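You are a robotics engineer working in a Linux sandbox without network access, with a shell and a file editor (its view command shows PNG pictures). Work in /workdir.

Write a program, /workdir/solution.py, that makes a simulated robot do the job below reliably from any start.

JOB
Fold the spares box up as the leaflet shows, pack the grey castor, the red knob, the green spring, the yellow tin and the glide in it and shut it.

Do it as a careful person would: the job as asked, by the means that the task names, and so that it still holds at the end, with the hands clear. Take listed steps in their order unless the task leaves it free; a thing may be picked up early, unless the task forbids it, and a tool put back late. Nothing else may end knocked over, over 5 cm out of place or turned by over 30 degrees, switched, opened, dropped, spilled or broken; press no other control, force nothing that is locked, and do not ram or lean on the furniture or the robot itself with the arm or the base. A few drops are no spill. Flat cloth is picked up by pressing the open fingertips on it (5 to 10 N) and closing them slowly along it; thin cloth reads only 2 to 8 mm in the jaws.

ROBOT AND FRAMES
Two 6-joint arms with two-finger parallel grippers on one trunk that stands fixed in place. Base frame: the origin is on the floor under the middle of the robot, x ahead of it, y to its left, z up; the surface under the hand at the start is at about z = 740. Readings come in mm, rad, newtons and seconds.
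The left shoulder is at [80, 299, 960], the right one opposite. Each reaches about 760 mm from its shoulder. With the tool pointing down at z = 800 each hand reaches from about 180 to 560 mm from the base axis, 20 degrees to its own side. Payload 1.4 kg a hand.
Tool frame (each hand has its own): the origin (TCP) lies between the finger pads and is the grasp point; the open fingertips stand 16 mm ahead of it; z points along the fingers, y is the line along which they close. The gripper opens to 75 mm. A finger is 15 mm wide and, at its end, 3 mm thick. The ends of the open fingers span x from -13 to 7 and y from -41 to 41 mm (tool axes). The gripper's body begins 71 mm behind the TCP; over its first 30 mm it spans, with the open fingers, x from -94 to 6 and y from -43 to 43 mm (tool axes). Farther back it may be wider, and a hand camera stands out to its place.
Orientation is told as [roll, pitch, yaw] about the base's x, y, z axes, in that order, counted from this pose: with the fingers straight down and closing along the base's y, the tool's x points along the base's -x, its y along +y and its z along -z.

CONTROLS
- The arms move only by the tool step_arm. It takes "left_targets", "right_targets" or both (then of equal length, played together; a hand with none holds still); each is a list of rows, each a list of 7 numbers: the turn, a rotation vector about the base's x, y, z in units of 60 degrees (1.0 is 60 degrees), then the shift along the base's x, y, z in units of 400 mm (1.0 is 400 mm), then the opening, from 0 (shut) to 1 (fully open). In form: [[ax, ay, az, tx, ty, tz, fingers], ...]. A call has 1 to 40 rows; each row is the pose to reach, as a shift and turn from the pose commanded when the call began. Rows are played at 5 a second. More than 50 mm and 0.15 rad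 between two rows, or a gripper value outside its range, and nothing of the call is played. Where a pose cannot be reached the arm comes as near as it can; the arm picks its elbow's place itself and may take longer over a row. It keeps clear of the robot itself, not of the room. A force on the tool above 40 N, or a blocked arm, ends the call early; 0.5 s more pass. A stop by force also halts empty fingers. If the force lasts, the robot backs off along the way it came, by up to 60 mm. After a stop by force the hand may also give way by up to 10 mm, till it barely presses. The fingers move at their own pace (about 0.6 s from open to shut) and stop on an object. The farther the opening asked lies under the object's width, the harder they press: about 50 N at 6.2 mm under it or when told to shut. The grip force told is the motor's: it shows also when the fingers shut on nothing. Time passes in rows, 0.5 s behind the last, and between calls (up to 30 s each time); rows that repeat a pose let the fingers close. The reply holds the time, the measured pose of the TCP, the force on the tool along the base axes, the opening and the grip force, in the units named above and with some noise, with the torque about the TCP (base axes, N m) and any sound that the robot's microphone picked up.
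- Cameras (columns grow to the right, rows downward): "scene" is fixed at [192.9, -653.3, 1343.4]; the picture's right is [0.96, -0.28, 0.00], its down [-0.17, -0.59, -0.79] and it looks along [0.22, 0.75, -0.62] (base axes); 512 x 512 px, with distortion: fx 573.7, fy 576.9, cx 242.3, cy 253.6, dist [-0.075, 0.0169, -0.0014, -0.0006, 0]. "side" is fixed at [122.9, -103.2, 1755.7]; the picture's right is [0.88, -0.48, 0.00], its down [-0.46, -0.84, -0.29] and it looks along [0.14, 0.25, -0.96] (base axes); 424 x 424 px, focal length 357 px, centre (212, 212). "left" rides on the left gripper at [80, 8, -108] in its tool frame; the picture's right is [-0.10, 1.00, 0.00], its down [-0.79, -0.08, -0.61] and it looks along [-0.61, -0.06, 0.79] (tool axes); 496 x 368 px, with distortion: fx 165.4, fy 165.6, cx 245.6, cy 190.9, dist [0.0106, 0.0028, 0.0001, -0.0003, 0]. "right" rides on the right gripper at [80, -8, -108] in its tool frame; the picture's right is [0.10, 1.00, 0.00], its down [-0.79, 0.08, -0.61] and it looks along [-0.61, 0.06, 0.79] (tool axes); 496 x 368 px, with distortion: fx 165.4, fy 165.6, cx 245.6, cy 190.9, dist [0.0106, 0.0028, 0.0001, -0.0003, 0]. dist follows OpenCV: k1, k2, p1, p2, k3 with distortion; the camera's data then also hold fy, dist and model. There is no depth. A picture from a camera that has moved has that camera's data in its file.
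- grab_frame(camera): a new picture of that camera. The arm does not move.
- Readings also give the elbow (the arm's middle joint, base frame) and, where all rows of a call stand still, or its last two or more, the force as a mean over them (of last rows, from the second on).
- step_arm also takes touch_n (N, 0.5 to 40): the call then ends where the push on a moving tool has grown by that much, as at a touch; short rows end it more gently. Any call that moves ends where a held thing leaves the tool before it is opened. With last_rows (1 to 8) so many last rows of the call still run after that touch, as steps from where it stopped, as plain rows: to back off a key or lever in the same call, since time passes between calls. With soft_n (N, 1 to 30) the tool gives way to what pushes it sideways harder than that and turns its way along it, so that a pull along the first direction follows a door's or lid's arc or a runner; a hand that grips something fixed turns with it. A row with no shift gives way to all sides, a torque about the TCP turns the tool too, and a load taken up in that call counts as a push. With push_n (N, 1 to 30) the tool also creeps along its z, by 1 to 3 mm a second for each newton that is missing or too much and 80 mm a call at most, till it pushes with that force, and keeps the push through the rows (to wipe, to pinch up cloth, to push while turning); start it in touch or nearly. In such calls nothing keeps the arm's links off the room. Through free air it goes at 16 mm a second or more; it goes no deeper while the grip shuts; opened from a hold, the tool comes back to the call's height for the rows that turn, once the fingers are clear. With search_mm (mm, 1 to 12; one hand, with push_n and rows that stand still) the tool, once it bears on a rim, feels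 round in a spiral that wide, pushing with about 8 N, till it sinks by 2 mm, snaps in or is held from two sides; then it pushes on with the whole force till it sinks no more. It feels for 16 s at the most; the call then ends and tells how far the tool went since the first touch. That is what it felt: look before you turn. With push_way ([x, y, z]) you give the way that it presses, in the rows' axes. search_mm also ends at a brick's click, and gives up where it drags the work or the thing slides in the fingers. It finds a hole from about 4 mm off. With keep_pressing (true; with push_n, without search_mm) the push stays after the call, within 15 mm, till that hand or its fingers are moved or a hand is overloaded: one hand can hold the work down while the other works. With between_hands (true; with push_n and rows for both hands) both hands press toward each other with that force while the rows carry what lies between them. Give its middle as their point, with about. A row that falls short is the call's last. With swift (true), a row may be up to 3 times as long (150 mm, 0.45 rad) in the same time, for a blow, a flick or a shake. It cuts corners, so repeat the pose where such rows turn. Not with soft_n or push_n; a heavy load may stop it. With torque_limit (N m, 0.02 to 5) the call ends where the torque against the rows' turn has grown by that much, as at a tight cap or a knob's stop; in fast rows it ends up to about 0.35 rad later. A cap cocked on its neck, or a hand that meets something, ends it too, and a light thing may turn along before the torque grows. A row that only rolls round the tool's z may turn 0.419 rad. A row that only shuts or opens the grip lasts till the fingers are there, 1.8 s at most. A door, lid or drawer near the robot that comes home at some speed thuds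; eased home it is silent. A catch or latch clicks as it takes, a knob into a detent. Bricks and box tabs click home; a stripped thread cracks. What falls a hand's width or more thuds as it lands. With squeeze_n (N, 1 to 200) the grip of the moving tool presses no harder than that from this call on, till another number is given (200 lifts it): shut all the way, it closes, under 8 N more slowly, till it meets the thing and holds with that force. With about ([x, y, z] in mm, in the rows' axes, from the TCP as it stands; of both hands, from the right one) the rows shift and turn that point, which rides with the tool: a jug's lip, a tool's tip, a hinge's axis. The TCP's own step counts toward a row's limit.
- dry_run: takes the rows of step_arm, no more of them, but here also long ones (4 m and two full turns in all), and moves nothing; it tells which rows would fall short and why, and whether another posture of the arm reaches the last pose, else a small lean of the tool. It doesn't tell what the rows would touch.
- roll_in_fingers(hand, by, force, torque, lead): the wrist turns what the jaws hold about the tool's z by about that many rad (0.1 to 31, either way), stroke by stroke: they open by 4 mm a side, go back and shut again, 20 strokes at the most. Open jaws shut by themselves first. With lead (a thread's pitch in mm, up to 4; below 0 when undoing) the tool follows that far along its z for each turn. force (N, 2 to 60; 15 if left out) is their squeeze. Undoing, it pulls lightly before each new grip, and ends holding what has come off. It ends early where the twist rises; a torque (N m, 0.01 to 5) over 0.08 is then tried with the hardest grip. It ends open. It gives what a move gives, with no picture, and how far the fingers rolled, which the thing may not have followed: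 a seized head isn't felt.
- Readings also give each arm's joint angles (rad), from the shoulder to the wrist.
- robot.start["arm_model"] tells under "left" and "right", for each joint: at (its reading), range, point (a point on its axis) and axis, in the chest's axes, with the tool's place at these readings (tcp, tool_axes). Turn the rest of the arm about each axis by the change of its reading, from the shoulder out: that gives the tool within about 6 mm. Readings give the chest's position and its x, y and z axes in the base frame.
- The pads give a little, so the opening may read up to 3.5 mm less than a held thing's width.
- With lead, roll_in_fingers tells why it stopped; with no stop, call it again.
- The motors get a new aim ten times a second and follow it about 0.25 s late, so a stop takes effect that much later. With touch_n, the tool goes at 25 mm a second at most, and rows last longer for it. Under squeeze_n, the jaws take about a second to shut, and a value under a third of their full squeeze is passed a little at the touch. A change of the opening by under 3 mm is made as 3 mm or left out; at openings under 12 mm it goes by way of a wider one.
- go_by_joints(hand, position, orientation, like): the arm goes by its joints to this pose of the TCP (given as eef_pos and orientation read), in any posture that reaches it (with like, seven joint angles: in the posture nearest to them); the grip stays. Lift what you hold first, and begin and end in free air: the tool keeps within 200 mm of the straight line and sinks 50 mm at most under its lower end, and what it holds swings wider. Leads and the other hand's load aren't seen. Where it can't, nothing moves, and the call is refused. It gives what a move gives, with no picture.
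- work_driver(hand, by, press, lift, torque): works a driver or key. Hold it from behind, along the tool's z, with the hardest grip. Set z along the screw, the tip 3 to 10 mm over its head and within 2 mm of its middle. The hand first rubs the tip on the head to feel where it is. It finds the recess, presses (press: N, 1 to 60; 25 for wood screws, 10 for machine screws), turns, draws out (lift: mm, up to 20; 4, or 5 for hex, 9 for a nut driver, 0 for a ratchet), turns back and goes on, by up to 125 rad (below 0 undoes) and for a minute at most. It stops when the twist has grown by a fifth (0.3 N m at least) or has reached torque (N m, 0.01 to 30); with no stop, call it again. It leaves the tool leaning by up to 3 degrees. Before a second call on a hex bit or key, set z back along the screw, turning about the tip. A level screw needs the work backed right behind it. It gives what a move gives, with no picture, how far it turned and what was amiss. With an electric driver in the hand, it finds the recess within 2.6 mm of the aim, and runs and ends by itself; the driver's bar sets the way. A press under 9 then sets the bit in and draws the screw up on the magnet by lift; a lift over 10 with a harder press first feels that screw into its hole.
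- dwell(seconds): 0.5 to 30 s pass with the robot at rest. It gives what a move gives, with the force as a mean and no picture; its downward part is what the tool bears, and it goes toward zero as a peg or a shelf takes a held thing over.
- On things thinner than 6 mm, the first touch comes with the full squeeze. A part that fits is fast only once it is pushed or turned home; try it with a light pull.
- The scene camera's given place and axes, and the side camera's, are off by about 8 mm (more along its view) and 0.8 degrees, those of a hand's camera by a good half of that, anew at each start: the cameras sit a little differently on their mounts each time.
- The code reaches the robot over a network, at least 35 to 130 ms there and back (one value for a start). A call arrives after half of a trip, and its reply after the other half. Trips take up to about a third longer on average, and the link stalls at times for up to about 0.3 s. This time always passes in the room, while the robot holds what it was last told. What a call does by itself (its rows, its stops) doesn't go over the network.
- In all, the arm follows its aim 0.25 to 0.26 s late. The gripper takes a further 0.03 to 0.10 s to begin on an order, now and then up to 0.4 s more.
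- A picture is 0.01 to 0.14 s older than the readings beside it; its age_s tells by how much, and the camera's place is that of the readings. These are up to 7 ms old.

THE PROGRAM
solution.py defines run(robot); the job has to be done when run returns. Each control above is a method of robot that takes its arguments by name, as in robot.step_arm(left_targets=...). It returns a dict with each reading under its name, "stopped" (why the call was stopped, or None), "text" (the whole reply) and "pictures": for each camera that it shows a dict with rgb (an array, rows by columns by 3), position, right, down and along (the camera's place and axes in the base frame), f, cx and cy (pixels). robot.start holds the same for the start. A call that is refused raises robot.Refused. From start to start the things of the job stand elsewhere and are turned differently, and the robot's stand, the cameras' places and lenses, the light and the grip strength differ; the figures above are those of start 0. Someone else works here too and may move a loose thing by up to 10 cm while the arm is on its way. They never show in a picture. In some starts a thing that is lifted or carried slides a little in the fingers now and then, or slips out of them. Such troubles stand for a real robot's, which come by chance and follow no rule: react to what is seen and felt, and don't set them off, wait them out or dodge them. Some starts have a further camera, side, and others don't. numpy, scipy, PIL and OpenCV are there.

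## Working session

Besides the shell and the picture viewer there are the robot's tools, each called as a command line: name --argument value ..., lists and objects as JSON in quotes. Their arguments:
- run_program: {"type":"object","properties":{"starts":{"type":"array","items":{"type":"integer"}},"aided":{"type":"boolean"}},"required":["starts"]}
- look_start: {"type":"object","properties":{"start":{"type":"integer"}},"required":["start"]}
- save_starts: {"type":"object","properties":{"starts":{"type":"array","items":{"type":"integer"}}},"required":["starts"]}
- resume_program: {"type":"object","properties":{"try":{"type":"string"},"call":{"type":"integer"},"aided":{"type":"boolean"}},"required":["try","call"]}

Start 0 reads:
time_s: 0.0
left_eef_pos: [381.0, 287.5, 952.1]
left_orientation: [0.007, -0.002, 0.0]
left_force: [1.2, 0.0, -0.8]
left_ft_torque: [0.01, 0.0, 0.03]
left_width: 75.0
left_grip_force: 0.1
left_joint angles: [0.037, 0.361, 0.0, 1.508, 1.272, 1.578, 0.037]
left_elbow: [173.1, 296.0, 1207.0]
right_eef_pos: [314.5, -114.8, 976.4]
right_orientation: [-0.002, -0.01, 0.002]
right_force: [0.3, -0.4, 0.5]
right_ft_torque: [-0.01, 0.01, -0.01]
right_width: 75.0
right_grip_force: 0.0
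right_joint angles: [0.559, 0.297, 0.0, 1.496, 1.34, 1.578, 0.557]
right_elbow: [142.0, -248.1, 1211.9]
chest position: [-0.0, 0.0, 960.0]
chest axes: [[1.0, 0.0, 0.0], [0.0, 1.0, 0.0], [0.0, 0.0, 1.0]]
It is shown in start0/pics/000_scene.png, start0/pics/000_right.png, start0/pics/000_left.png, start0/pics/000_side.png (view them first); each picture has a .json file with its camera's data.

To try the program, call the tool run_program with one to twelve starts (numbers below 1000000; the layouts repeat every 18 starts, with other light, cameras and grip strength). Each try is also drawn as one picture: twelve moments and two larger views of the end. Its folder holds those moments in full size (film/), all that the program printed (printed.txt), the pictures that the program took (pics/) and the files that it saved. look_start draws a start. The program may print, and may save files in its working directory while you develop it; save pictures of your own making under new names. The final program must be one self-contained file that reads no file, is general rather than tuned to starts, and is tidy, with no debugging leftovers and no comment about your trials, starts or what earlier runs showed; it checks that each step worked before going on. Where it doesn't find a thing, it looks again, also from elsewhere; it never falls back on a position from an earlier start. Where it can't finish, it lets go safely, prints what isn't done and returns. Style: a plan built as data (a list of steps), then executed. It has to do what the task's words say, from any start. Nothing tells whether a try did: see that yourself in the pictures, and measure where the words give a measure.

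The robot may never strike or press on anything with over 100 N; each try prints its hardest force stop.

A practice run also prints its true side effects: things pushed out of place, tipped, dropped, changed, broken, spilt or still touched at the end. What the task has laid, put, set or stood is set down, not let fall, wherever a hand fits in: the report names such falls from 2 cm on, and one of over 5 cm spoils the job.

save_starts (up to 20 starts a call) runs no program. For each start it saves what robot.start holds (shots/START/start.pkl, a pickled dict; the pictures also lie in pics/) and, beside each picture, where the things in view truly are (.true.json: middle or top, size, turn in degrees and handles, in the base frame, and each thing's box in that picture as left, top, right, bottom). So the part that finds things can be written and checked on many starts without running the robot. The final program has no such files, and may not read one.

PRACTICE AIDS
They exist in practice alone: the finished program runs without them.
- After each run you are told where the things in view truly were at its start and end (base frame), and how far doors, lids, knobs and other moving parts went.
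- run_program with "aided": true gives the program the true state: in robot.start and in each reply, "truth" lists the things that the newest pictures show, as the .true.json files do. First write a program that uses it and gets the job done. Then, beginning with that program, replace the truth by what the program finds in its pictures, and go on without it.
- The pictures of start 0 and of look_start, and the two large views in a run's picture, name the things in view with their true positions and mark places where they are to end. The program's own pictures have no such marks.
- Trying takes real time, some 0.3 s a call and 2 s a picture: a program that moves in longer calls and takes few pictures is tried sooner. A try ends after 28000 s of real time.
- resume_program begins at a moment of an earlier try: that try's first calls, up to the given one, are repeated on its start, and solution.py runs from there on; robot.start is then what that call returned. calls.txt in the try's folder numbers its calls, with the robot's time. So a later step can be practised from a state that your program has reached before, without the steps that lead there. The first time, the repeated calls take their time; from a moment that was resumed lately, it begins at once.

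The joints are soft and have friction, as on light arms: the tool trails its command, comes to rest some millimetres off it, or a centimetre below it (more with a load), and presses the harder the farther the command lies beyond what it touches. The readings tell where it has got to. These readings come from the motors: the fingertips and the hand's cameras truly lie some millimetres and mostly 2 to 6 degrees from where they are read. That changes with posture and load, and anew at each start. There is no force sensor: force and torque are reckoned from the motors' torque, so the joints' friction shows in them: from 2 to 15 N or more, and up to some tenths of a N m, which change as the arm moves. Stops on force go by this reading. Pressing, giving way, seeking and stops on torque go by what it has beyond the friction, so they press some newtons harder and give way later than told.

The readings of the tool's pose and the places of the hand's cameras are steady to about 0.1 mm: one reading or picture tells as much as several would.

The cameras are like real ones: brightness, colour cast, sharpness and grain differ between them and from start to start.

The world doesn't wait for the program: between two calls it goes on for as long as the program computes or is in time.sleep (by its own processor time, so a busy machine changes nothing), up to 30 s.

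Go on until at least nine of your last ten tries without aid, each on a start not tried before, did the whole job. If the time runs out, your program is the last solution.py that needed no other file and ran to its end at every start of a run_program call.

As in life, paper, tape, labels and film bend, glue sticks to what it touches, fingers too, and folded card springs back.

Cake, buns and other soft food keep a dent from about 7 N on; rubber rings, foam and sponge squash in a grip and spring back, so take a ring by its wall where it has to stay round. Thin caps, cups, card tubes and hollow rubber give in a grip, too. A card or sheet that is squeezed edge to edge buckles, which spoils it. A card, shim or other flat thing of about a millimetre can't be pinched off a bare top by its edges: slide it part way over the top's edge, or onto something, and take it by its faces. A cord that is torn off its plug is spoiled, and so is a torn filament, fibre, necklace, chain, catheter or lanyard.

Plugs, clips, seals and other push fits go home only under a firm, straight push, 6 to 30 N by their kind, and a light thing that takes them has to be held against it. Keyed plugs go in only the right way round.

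```bash
cd /workdir; ls -laR . | head -60; nproc; free -g; python3 -V
```

```text
.:
total 16
drwxr-xr-x  4 agent agent 4096 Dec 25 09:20 .
drwxr-xr-x 22 root  root  4096 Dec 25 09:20 ..
drwxr-xr-x  2 agent agent 4096 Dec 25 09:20 pics
drwxr-xr-x  3 agent agent 4096 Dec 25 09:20 start0

./pics:
total 8
drwxr-xr-x 2 agent agent 4096 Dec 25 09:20 .
drwxr-xr-x 4 agent agent 4096 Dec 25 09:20 ..

./start0:
total 12
drwxr-xr-x 3 agent agent 4096 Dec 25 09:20 .
drwxr-xr-x 4 agent agent 4096 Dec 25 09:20 ..
drwxr-xr-x 2 agent agent 4096 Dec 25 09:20 pics

./start0/pics:
total 1192
drwxr-xr-x 2 agent agent   4096 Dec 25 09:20 .
drwxr-xr-x 3 agent agent   4096 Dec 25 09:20 ..
-rw-r--r-- 1 agent agent    274 Jan  1  1970 000_left.json
-rw-r--r-- 1 agent agent 256269 Jan  1  1970 000_left.png
-rw-r--r-- 1 agent agent    275 Jan  1  1970 000_right.json
-rw-r--r-- 1 agent agent 255575 Jan  1  1970 000_right.png
-rw-r--r-- 1 agent agent    275 Jan  1  1970 000_scene.json
-rw-r--r-- 1 agent agent 371785 Jan  1  1970 000_scene.png
-rw-r--r-- 1 agent agent    195 Jan  1  1970 000_side.json
-rw-r--r-- 1 agent agent 305088 Jan  1  1970 000_side.png
2
               total        used        free      shared  buff/cache   available
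Mem:               3           0           3           0           0           3
Swap:              0           0           0
Python 3.13.15
```

View /workdir/start0/pics/000_scene.png

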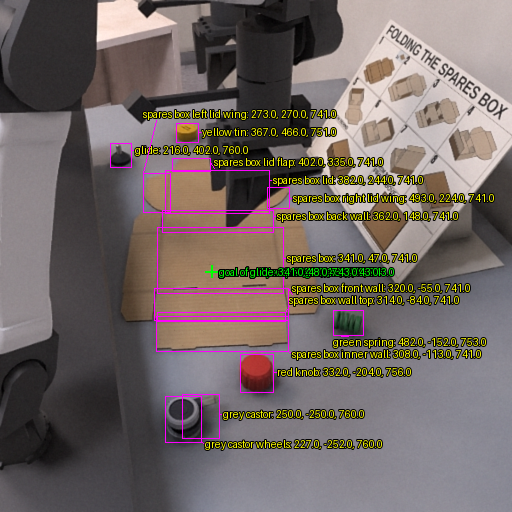

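View /workdir/start0/pics/000_right.png

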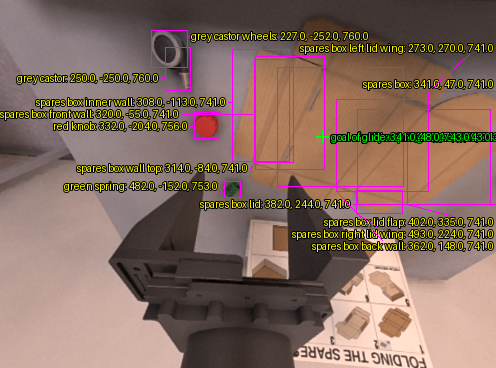

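View /workdir/start0/pics/000_left.png

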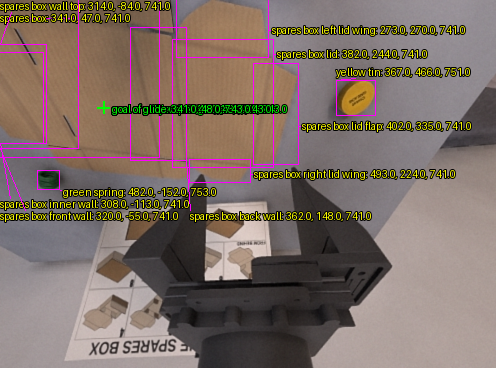

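View /workdir/start0/pics/000_side.png

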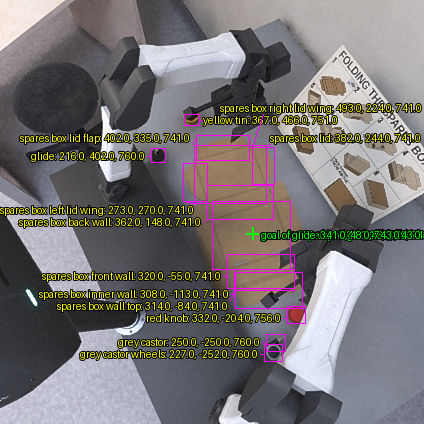

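save_starts --starts '[0,1,2,3,4,5,6,7,8,9,10,11,12,13,14,15,16,17]'

```text
shots/0: start.pkl, pics/000_scene.true.json, pics/000_right.true.json, pics/000_left.true.json, pics/000_side.true.json
shots/1: start.pkl, pics/000_scene.true.json, pics/000_right.true.json, pics/000_left.true.json, pics/000_side.true.json
shots/2: start.pkl, pics/000_scene.true.json, pics/000_right.true.json, pics/000_left.true.json, pics/000_side.true.json
shots/3: start.pkl, pics/000_scene.true.json, pics/000_right.true.json, pics/000_left.true.json, pics/000_side.true.json
shots/4: start.pkl, pics/000_scene.true.json, pics/000_right.true.json, pics/000_left.true.json, pics/000_side.true.json
shots/5: start.pkl, pics/000_scene.true.json, pics/000_right.true.json, pics/000_left.true.json, pics/000_side.true.json
shots/6: start.pkl, pics/000_scene.true.json, pics/000_right.true.json, pics/000_left.true.json, pics/000_side.true.json
shots/7: start.pkl, pics/000_scene.true.json, pics/000_right.true.json, pics/000_left.true.json, pics/000_side.true.json
shots/8: start.pkl, pics/000_scene.true.json, pics/000_right.true.json, pics/000_left.true.json, pics/000_side.true.json
shots/9: start.pkl, pics/000_scene.true.json, pics/000_right.true.json, pics/000_left.true.json, pics/000_side.true.json
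shots/10: start.pkl, pics/000_scene.true.json, pics/000_right.true.json, pics/000_left.true.json, pics/000_side.true.json
shots/11: start.pkl, pics/000_scene.true.json, pics/000_right.true.json, pics/000_left.true.json, pics/000_side.true.json
shots/12: start.pkl, pics/000_scene.true.json, pics/000_right.true.json, pics/000_left.true.json, pics/000_side.true.json
shots/13: start.pkl, pics/000_scene.true.json, pics/000_right.true.json, pics/000_left.true.json, pics/000_side.true.json
shots/14: start.pkl, pics/000_scene.true.json, pics/000_right.true.json, pics/000_left.true.json, pics/000_side.true.json
shots/15: start.pkl, pics/000_scene.true.json, pics/000_right.true.json, pics/000_left.true.json, pics/000_side.true.json
shots/16: start.pkl, pics/000_scene.true.json, pics/000_right.true.json, pics/000_left.true.json, pics/000_side.true.json
shots/17: start.pkl, pics/000_scene.true.json, pics/000_right.true.json, pics/000_left.true.json, pics/000_side.true.json
```

```bash
cd /workdir; cat start0/pics/*.json; pip list 2>/dev/null
```

```text
{"position": [301.2, 294.0, 1059.8], "right": [0.0986, 0.9951, 0.0068], "down": [0.7858, -0.082, 0.6129], "along": [0.6105, -0.0551, -0.7901], "f": 165.4, "cx": 245.6, "cy": 190.9, "fy": 165.6, "dist": [0.0106, 0.0028, 0.0001, -0.0003, 0], "model": "radial", "age_s": 0.107}{"position": [233.4, -122.5, 1083.2], "right": [-0.0995, 0.995, -0.0026], "down": [0.7805, 0.0797, 0.6201], "along": [0.6172, 0.0597, -0.7845], "f": 165.4, "cx": 245.6, "cy": 190.9, "fy": 165.6, "dist": [0.0106, 0.0028, 0.0001, -0.0003, 0], "model": "radial", "age_s": 0.121}{"position": [192.9, -653.3, 1343.4], "right": [0.9609, -0.2769, 0.0], "down": [-0.1714, -0.5948, -0.7854], "along": [0.2175, 0.7547, -0.619], "f": 573.7, "cx": 242.3, "cy": 253.6, "fy": 576.9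, "dist": [-0.075, 0.0169, -0.0014, -0.0006, 0], "model": "radial", "age_s": 0.105}{"position": [122.9, -103.2, 1755.7], "right": [0.8751, -0.484, 0.0], "down": [-0.4635, -0.838, -0.2879], "along": [0.1393, 0.2519, -0.9577], "f": 356.8, "cx": 212.0, "cy": 212.0, "age_s": 0.106}
```

```bash
cd /workdir; ls shots/0 shots/0/pics; cat shots/0/pics/000_scene.true.json; echo; python3 -c "
import pickle,pprint
s=pickle.load(open('shots/0/start.pkl','rb'))
for k,v in s.items():
    if k=='pictures':
        for c,p in v.items(): print(c,{a:(b.shape if a=='rgb' else b) for a,b in p.items()})
    else: print(k); pprint.pprint(v,width=200)
import cv2,scipy,numpy; print(cv2.__version__,scipy.__version__,numpy.__version__)
"; python3 -c "import matplotlib" ; python3 -c "import mujoco"; which gcc g++ cc
```

```text
shots/0:
pics
start.pkl

shots/0/pics:
000_left.json
000_left.png
000_left.true.json
000_right.json
000_right.png
000_right.true.json
000_scene.json
000_scene.png
000_scene.true.json
000_side.json
000_side.png
000_side.true.json
{"time_s": 0.0, "things": [{"name": "spares box", "centre": [341.0, 47.0, 741.0], "size": [193.0, 153.0, 3.0], "yaw": -12.0, "tilt": 0, "foot_top_z": [740.0, 743.0], "box": [157, 227, 283, 293]}, {"name": "grey castor", "centre": [250.0, -250.0, 760.0], "size": [46.0, 16.0, 53.0], "yaw": -85.0, "tilt": 90, "foot_top_z": [752.0, 768.0], "box": [182, 394, 219, 438]}, {"name": "spares box inside", "top": [341.0, 48.0, 743.0], "size": [166.0, 116.0], "yaw": -12.0}, {"name": "red knob", "centre": [332.0, -204.0, 756.0], "size": [43.0, 43.0, 32.0], "yaw": -166.0, "tilt": 0, "foot_top_z": [740.0, 772.0], "box": [240, 354, 273, 392]}, {"name": "green spring", "centre": [482.0, -152.0, 753.0], "size": [28.0, 27.0, 36.0], "yaw": -127.0, "tilt": 90, "foot_top_z":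 [740.0, 767.0], "box": [333, 310, 363, 335]}, {"name": "yellow tin", "centre": [367.0, 466.0, 751.0], "size": [47.0, 47.0, 22.0], "yaw": -59.0, "tilt": 0, "foot_top_z": [740.0, 762.0], "box": [176, 123, 198, 142]}, {"name": "glide", "centre": [216.0, 402.0, 760.0], "size": [42.0, 42.0, 40.0], "yaw": -35.0, "tilt": 0, "foot_top_z": [740.0, 780.0], "box": [110, 143, 131, 167]}, {"name": "spares box lid", "centre": [382.0, 244.0, 741.0], "moves": "turns", "axis": [0.98, -0.21, 0.0], "pivot": [368.0, 173.0, 741.0], "now": 0.0, "shut_open": [90.0, 0.0], "box": [165, 170, 269, 213]}, {"name": "spares box lid flap", "centre": [402.0, 335.0, 741.0], "handles": [[405.0, 350.0, 741.0]], "moves": "turns", "axis": [0.98, -0.21, 0.0], "pivot": [397.0, 313.0, 741.0], "now": 0.0, "shut_open": [90.0, 0.0], "box": [172, 158, 210, 171]}, {"name": "spares box inner wall", "centre": [308.0, -113.0, 741.0], "handles": [[304.0, -130.0, 741.0]], "moves": "turns", "axis": [-0.98, 0.21, 0.0], "pivot": [313.0, -87.0, 741.0], "now": -0.0, "shut_open": [90.0, 0.0], "box": [156, 316, 288, 351]}, {"name": "spares box left lid wing", "centre": [273.0, 270.0, 741.0], "handles": [[259.0, 285.0, 741.0]], "moves": "turns", "axis": [0.21, 0.98, 0.0], "pivot": [292.0, 262.0, 741.0], "now": 0.0, "shut_open": [90.0, 0.0], "box": [143, 173, 170, 212]}, {"name": "spares box wall top", "centre": [314.0, -84.0, 741.0], "moves": "turns", "axis": [-0.98, 0.21, 0.0], "pivot": [314.0, -80.0, 741.0], "now": -0.0, "shut_open": [90.0, 0.0], "box": [157, 312, 285, 321]}, {"name": "spares box front wall", "centre": [320.0, -55.0, 741.0], "moves": "turns", "axis": [-0.98, 0.21, 0.0], "pivot": [325.0, -28.0, 741.0], "now": -0.0, "shut_open": [90.0, 0.0], "box": [154, 288, 288, 320]}, {"name": "spares box right lid wing", "centre":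 [493.0, 224.0, 741.0], "handles": [[512.0, 233.0, 741.0]], "moves": "turns", "axis": [-0.21, -0.98, 0.0], "pivot": [472.0, 225.0, 741.0], "now": 0.0, "shut_open": [90.0, 0.0], "box": [267, 187, 289, 208]}, {"name": "spares box back wall", "centre": [362.0, 148.0, 741.0], "moves": "turns", "axis": [0.98, -0.21, 0.0], "pivot": [357.0, 121.0, 741.0], "now": -0.0, "shut_open": [90.0, 0.0], "box": [162, 210, 273, 232]}, {"name": "grey castor wheels", "centre": [227.0, -252.0, 760.0], "moves": "turns", "axis": [0.0, 0.0, 1.0], "pivot": [227.0, -252.0, 760.0], "now": -0.0, "shut_open": [0.0, 360.0], "box": [165, 396, 201, 442]}]}
stopped
None
text
('time_s: 0.0\n'
 'left_eef_pos: [381.0, 287.5, 952.1]\n'
 'left_orientation: [0.007, -0.002, 0.0]\n'
 'left_force: [1.2, 0.0, -0.8]\n'
 'left_ft_torque: [0.01, 0.0, 0.03]\n'
 'left_width: 75.0\n'
 'left_grip_force: 0.1\n'
 'left_joint angles: [0.037, 0.361, 0.0, 1.508, 1.272, 1.578, 0.037]\n'
 'left_elbow: [173.1, 296.0, 1207.0]\n'
 'right_eef_pos: [314.5, -114.8, 976.4]\n'
 'right_orientation: [-0.002, -0.01, 0.002]\n'
 'right_force: [0.3, -0.4, 0.5]\n'
 'right_ft_torque: [-0.01, 0.01, -0.01]\n'
 'right_width: 75.0\n'
 'right_grip_force: 0.0\n'
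 'right_joint angles: [0.559, 0.297, 0.0, 1.496, 1.34, 1.578, 0.557]\n'
 'right_elbow: [142.0, -248.1, 1211.9]\n'
 'chest position: [-0.0, 0.0, 960.0]\n'
 'chest axes: [[1.0, 0.0, 0.0], [0.0, 1.0, 0.0], [0.0, 0.0, 1.0]]')
time_s
0.0
left_eef_pos
[381.0, 287.5, 952.1]
left_orientation
[0.007, -0.002, 0.0]
left_force
[1.2, 0.0, -0.8]
left_ft_torque
[0.01, 0.0, 0.03]
left_width
75.0
left_grip_force
0.1
left_joint angles
[0.037, 0.361, 0.0, 1.508, 1.272, 1.578, 0.037]
left_elbow
[173.1, 296.0, 1207.0]
right_eef_pos
[314.5, -114.8, 976.4]
right_orientation
[-0.002, -0.01, 0.002]
right_force
[0.3, -0.4, 0.5]
right_ft_torque
[-0.01, 0.01, -0.01]
right_width
75.0
right_grip_force
0.0
right_joint angles
[0.559, 0.297, 0.0, 1.496, 1.34, 1.578, 0.557]
right_elbow
[142.0, -248.1, 1211.9]
chest position
[-0.0, 0.0, 960.0]
chest axes
[[1.0, 0.0, 0.0], [0.0, 1.0, 0.0], [0.0, 0.0, 1.0]]
scene {'position': array([ 192.9, -653.3, 1343.4]), 'right': array([ 0.9609, -0.2769,  0.    ]), 'down': array([-0.1714, -0.5948, -0.7854]), 'along': array([ 0.2175,  0.7547, -0.619 ]), 'f': 573.7, 'cx': 242.3, 'cy': 253.6, 'fy': 576.9, 'dist': array([-0.075 ,  0.0169, -0.0014, -0.0006,  0.    ]), 'model': 'radial', 'age_s': 0.105, 'rgb': (512, 512, 3)}
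right {'position': array([ 233.4, -122.5, 1083.2]), 'right': array([-0.0995,  0.995 , -0.0026]), 'down': array([0.7805, 0.0797, 0.6201]), 'along': array([ 0.6172,  0.0597, -0.7845]), 'f': 165.4, 'cx': 245.6, 'cy': 190.9, 'fy': 165.6, 'dist': array([ 0.0106,  0.0028,  0.0001, -0.0003,  0.    ]), 'model': 'radial', 'age_s': 0.121, 'rgb': (368, 496, 3)}
left {'position': array([ 301.2,  294. , 1059.8]), 'right': array([0.0986, 0.9951, 0.0068]), 'down': array([ 0.7858, -0.082 ,  0.6129]), 'along': array([ 0.6105, -0.0551, -0.7901]), 'f': 165.4, 'cx': 245.6, 'cy': 190.9, 'fy': 165.6, 'dist': array([ 0.0106,  0.0028,  0.0001, -0.0003,  0.    ]), 'model': 'radial', 'age_s': 0.107, 'rgb': (368, 496, 3)}
side {'position': array([ 122.9, -103.2, 1755.7]), 'right': array([ 0.8751, -0.484 ,  0.    ]), 'down': array([-0.4635, -0.838 , -0.2879]), 'along': array([ 0.1393,  0.2519, -0.9577]), 'f': 356.8, 'cx': 212.0, 'cy': 212.0, 'age_s': 0.106, 'rgb': (424, 424, 3)}
arm_model
{'left': {'at': [0.03718, 0.36059, 0.0, 1.50779, 1.27217, 1.5776, 0.03648],
          'axis': [[0.0, 0.0, -1.0], [0.0372, 0.9993, 0.0], [0.0, 0.0, 0.0], [0.0372, 0.9993, 0.0], [0.0372, 0.9993, 0.0], [0.9993, -0.0372, 0.001], [-0.0012, -0.0068, 1.0]],
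          'point': [[60.0, 300.0, -40.9], [80.0, 299.2, 0.0], [80.0, 299.2, 0.0], [173.1, 295.8, 247.0], [424.7, 286.4, 232.5], [464.3, 284.9, 158.6], [424.8, 286.6, 123.2]],
          'range': [[-2.58309, 3.01942], [-1.53589, 2.05949], [0.0, 0.0], [0.03491, 3.05433], [-1.53589, 1.53589], [0.03491, 3.10669], [-2.05949, 2.05949]],
          'slides': [False, False, False, False, False, False, False],
          'tcp': [381.0, 287.6, -7.8],
          'tool_axes': [[-1.0, 0.0008, -0.0012], [0.0008, 1.0, 0.0068], [0.0012, 0.0068, -1.0]]},
 'right': {'at': [0.55851, 0.29706, 0.0, 1.49575, 1.34111, 1.57743, 0.55606],
           'axis': [[0.0, 0.0, 1.0], [-0.5299, 0.848, 0.0], [0.0, 0.0, 0.0], [-0.5299, 0.848, 0.0], [-0.5299, 0.848, 0.0], [-0.848, -0.5299, -0.0077], [0.0101, -0.0016, -0.9999]],
           'point': [[60.0, -300.0, -40.9], [76.9, -289.4, 0.0], [76.9, -289.4, 0.0], [142.5, -248.4, 252.4], [356.3, -114.8, 257.0], [390.3, -93.6, 183.3], [357.2, -114.6, 147.7]],
           'range': [[-2.58309, 3.01942], [-1.53589, 2.05949], [0.0, 0.0], [0.03491, 3.05433], [-1.53589, 1.53589], [0.03491, 3.10669], [-2.05949, 2.05949]],
           'slides': [False, False, False, False, False, False, False],
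           'tcp': [314.5, -114.9, 16.3],
           'tool_axes': [[-0.9999, -0.0024, -0.01], [-0.0024, 1.0, -0.0016], [0.0101, -0.0016, -0.9999]]}}
4.12.0 1.16.1 2.3.5Traceback (most recent call last):
  File "<string>", line 1, in <module>
    import matplotlib
ModuleNotFoundError: No module named 'matplotlib'
which: no gcc in (/usr/local/sbin:/usr/local/bin:/usr/sbin:/usr/bin:/sbin:/bin)
which: no g++ in (/usr/local/sbin:/usr/local/bin:/usr/sbin:/usr/bin:/sbin:/bin)
which: no cc in (/usr/local/sbin:/usr/local/bin:/usr/sbin:/usr/bin:/sbin:/bin)
```

```bash
cd /workdir; mkdir -p tmp; python3 -c "
import mujoco; print(mujoco.__version__)"; python3 -c "
import pickle,cv2,numpy as np
ims=[]
for i in range(18):
    s=pickle.load(open(f'shots/{i}/start.pkl','rb'))
    im=s['pictures']['scene']['rgb'][:,:,::-1].copy()
    print(i,{k:v['rgb'].shape for k,v in s['pictures'].items()}, s['pictures']['scene']['position'], s['left_eef_pos'],s['right_eef_pos'])
    im=cv2.resize(im,(512,512))
    cv2.putText(im,str(i),(10,30),0,1,(0,255,0),2)
    ims.append(im)
for k in range(3):
    cv2.imwrite(f'tmp/m{k}.png',np.vstack([np.hstack(ims[6*k:6*k+3]),np.hstack(ims[6*k+3:6*k+6])]))
s=pickle.load(open(f'shots/0/start.pkl','rb'))
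im=s['pictures']['scene']['rgb'][:,:,::-1]
cv2.imwrite('tmp/leaf.png',cv2.resize(im[0:300,290:512],None,fx=4,fy=4,interpolation=cv2.INTER_CUBIC))
"
```

```text
3.10.0
0 {'scene': (512, 512, 3), 'right': (368, 496, 3), 'left': (368, 496, 3), 'side': (424, 424, 3)} [ 192.9 -653.3 1343.4] [381.0, 287.5, 952.1] [314.5, -114.8, 976.4]
1 {'scene': (512, 512, 3), 'right': (368, 496, 3), 'left': (368, 496, 3), 'side': (424, 424, 3)} [ 595.7  756.6 1386.9] [317.0, 109.3, 952.5] [328.7, -216.4, 951.9]
2 {'scene': (512, 512, 3), 'right': (368, 496, 3), 'left': (368, 496, 3), 'side': (424, 424, 3)} [ 433.3 -604.8 1687. ] [277.9, 440.7, 980.8] [303.8, -552.1, 953.7]
3 {'scene': (512, 512, 3), 'right': (368, 496, 3), 'left': (368, 496, 3), 'side': (424, 424, 3)} [-355.4  663.6 1853.2] [267.8, 48.2, 952.6] [316.8, -233.0, 951.8]
4 {'scene': (512, 512, 3), 'right': (368, 496, 3), 'left': (368, 496, 3), 'side': (424, 424, 3)} [  38.2  754.2 1332.4] [300.0, 149.5, 1007.1] [356.3, -167.1, 952.1]
5 {'scene': (512, 512, 3), 'right': (368, 496, 3), 'left': (368, 496, 3), 'side': (424, 424, 3)} [ 154.1 -980.8 1516.3] [305.6, 127.9, 951.9] [295.4, -155.6, 995.5]
6 {'scene': (512, 512, 3), 'right': (368, 496, 3), 'left': (368, 496, 3), 'side': (424, 424, 3)} [ 103.9 -694.2 1397.3] [269.0, 42.8, 953.2] [380.2, -265.8, 951.8]
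7 {'scene': (512, 512, 3), 'right': (368, 496, 3), 'left': (368, 496, 3), 'side': (424, 424, 3)} [ 259.9  622.2 1366.5] [271.9, 33.9, 952.4] [266.3, -290.5, 1003.3]
8 {'scene': (512, 512, 3), 'right': (368, 496, 3), 'left': (368, 496, 3), 'side': (424, 424, 3)} [ 549.8 -659.6 1433.6] [315.9, 112.9, 972.3] [309.4, -122.6, 984.4]
9 {'scene': (512, 512, 3), 'right': (368, 496, 3), 'left': (368, 496, 3), 'side': (424, 424, 3)} [ 737.1  368.7 1556.2] [272.1, 26.2, 952.9] [291.8, -346.1, 951.3]
10 {'scene': (512, 512, 3), 'right': (368, 496, 3), 'left': (368, 496, 3), 'side': (424, 424, 3)} [ 673.7  488.  1466.8] [271.7, 34.9, 952.7] [290.8, -314.1, 978.9]
11 {'scene': (512, 512, 3), 'right': (368, 496, 3), 'left': (368, 496, 3), 'side': (424, 424, 3)} [  92.5  816.5 1331.4] [345.8, 189.0, 972.7] [263.2, -68.4, 976.5]
12 {'scene': (512, 512, 3), 'right': (368, 496, 3), 'left': (368, 496, 3), 'side': (424, 424, 3)} [ 142.   697.9 1368.2] [270.5, 43.9, 952.5] [326.0, -221.7, 952.1]
13 {'scene': (512, 512, 3), 'right': (368, 496, 3), 'left': (368, 496, 3), 'side': (424, 424, 3)} [-206.8  989.2 1541.4] [315.9, 106.3, 952.6] [356.9, -166.6, 952.1]
14 {'scene': (512, 512, 3), 'right': (368, 496, 3), 'left': (368, 496, 3), 'side': (424, 424, 3)} [ 606.2 -718.5 1447.9] [294.1, 410.5, 950.4] [218.1, -505.1, 1022.8]
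15 {'scene': (512, 512, 3), 'right': (368, 496, 3), 'left': (368, 496, 3), 'side': (424, 424, 3)} [ 147.1 -469.3 1681. ] [258.5, 464.1, 993.6] [265.1, -462.1, 987.8]
16 {'scene': (512, 512, 3), 'right': (368, 496, 3), 'left': (368, 496, 3), 'side': (424, 424, 3)} [ 237.8 -596.3 1715.5] [307.3, 127.9, 952.3] [311.5, -543.0, 952.3]
17 {'scene': (512, 512, 3), 'right': (368, 496, 3), 'left': (368, 496, 3), 'side': (424, 424, 3)} [  49.9 1012.7 1532.2] [271.8, 35.5, 952.5] [363.8, -264.5, 951.9]
```

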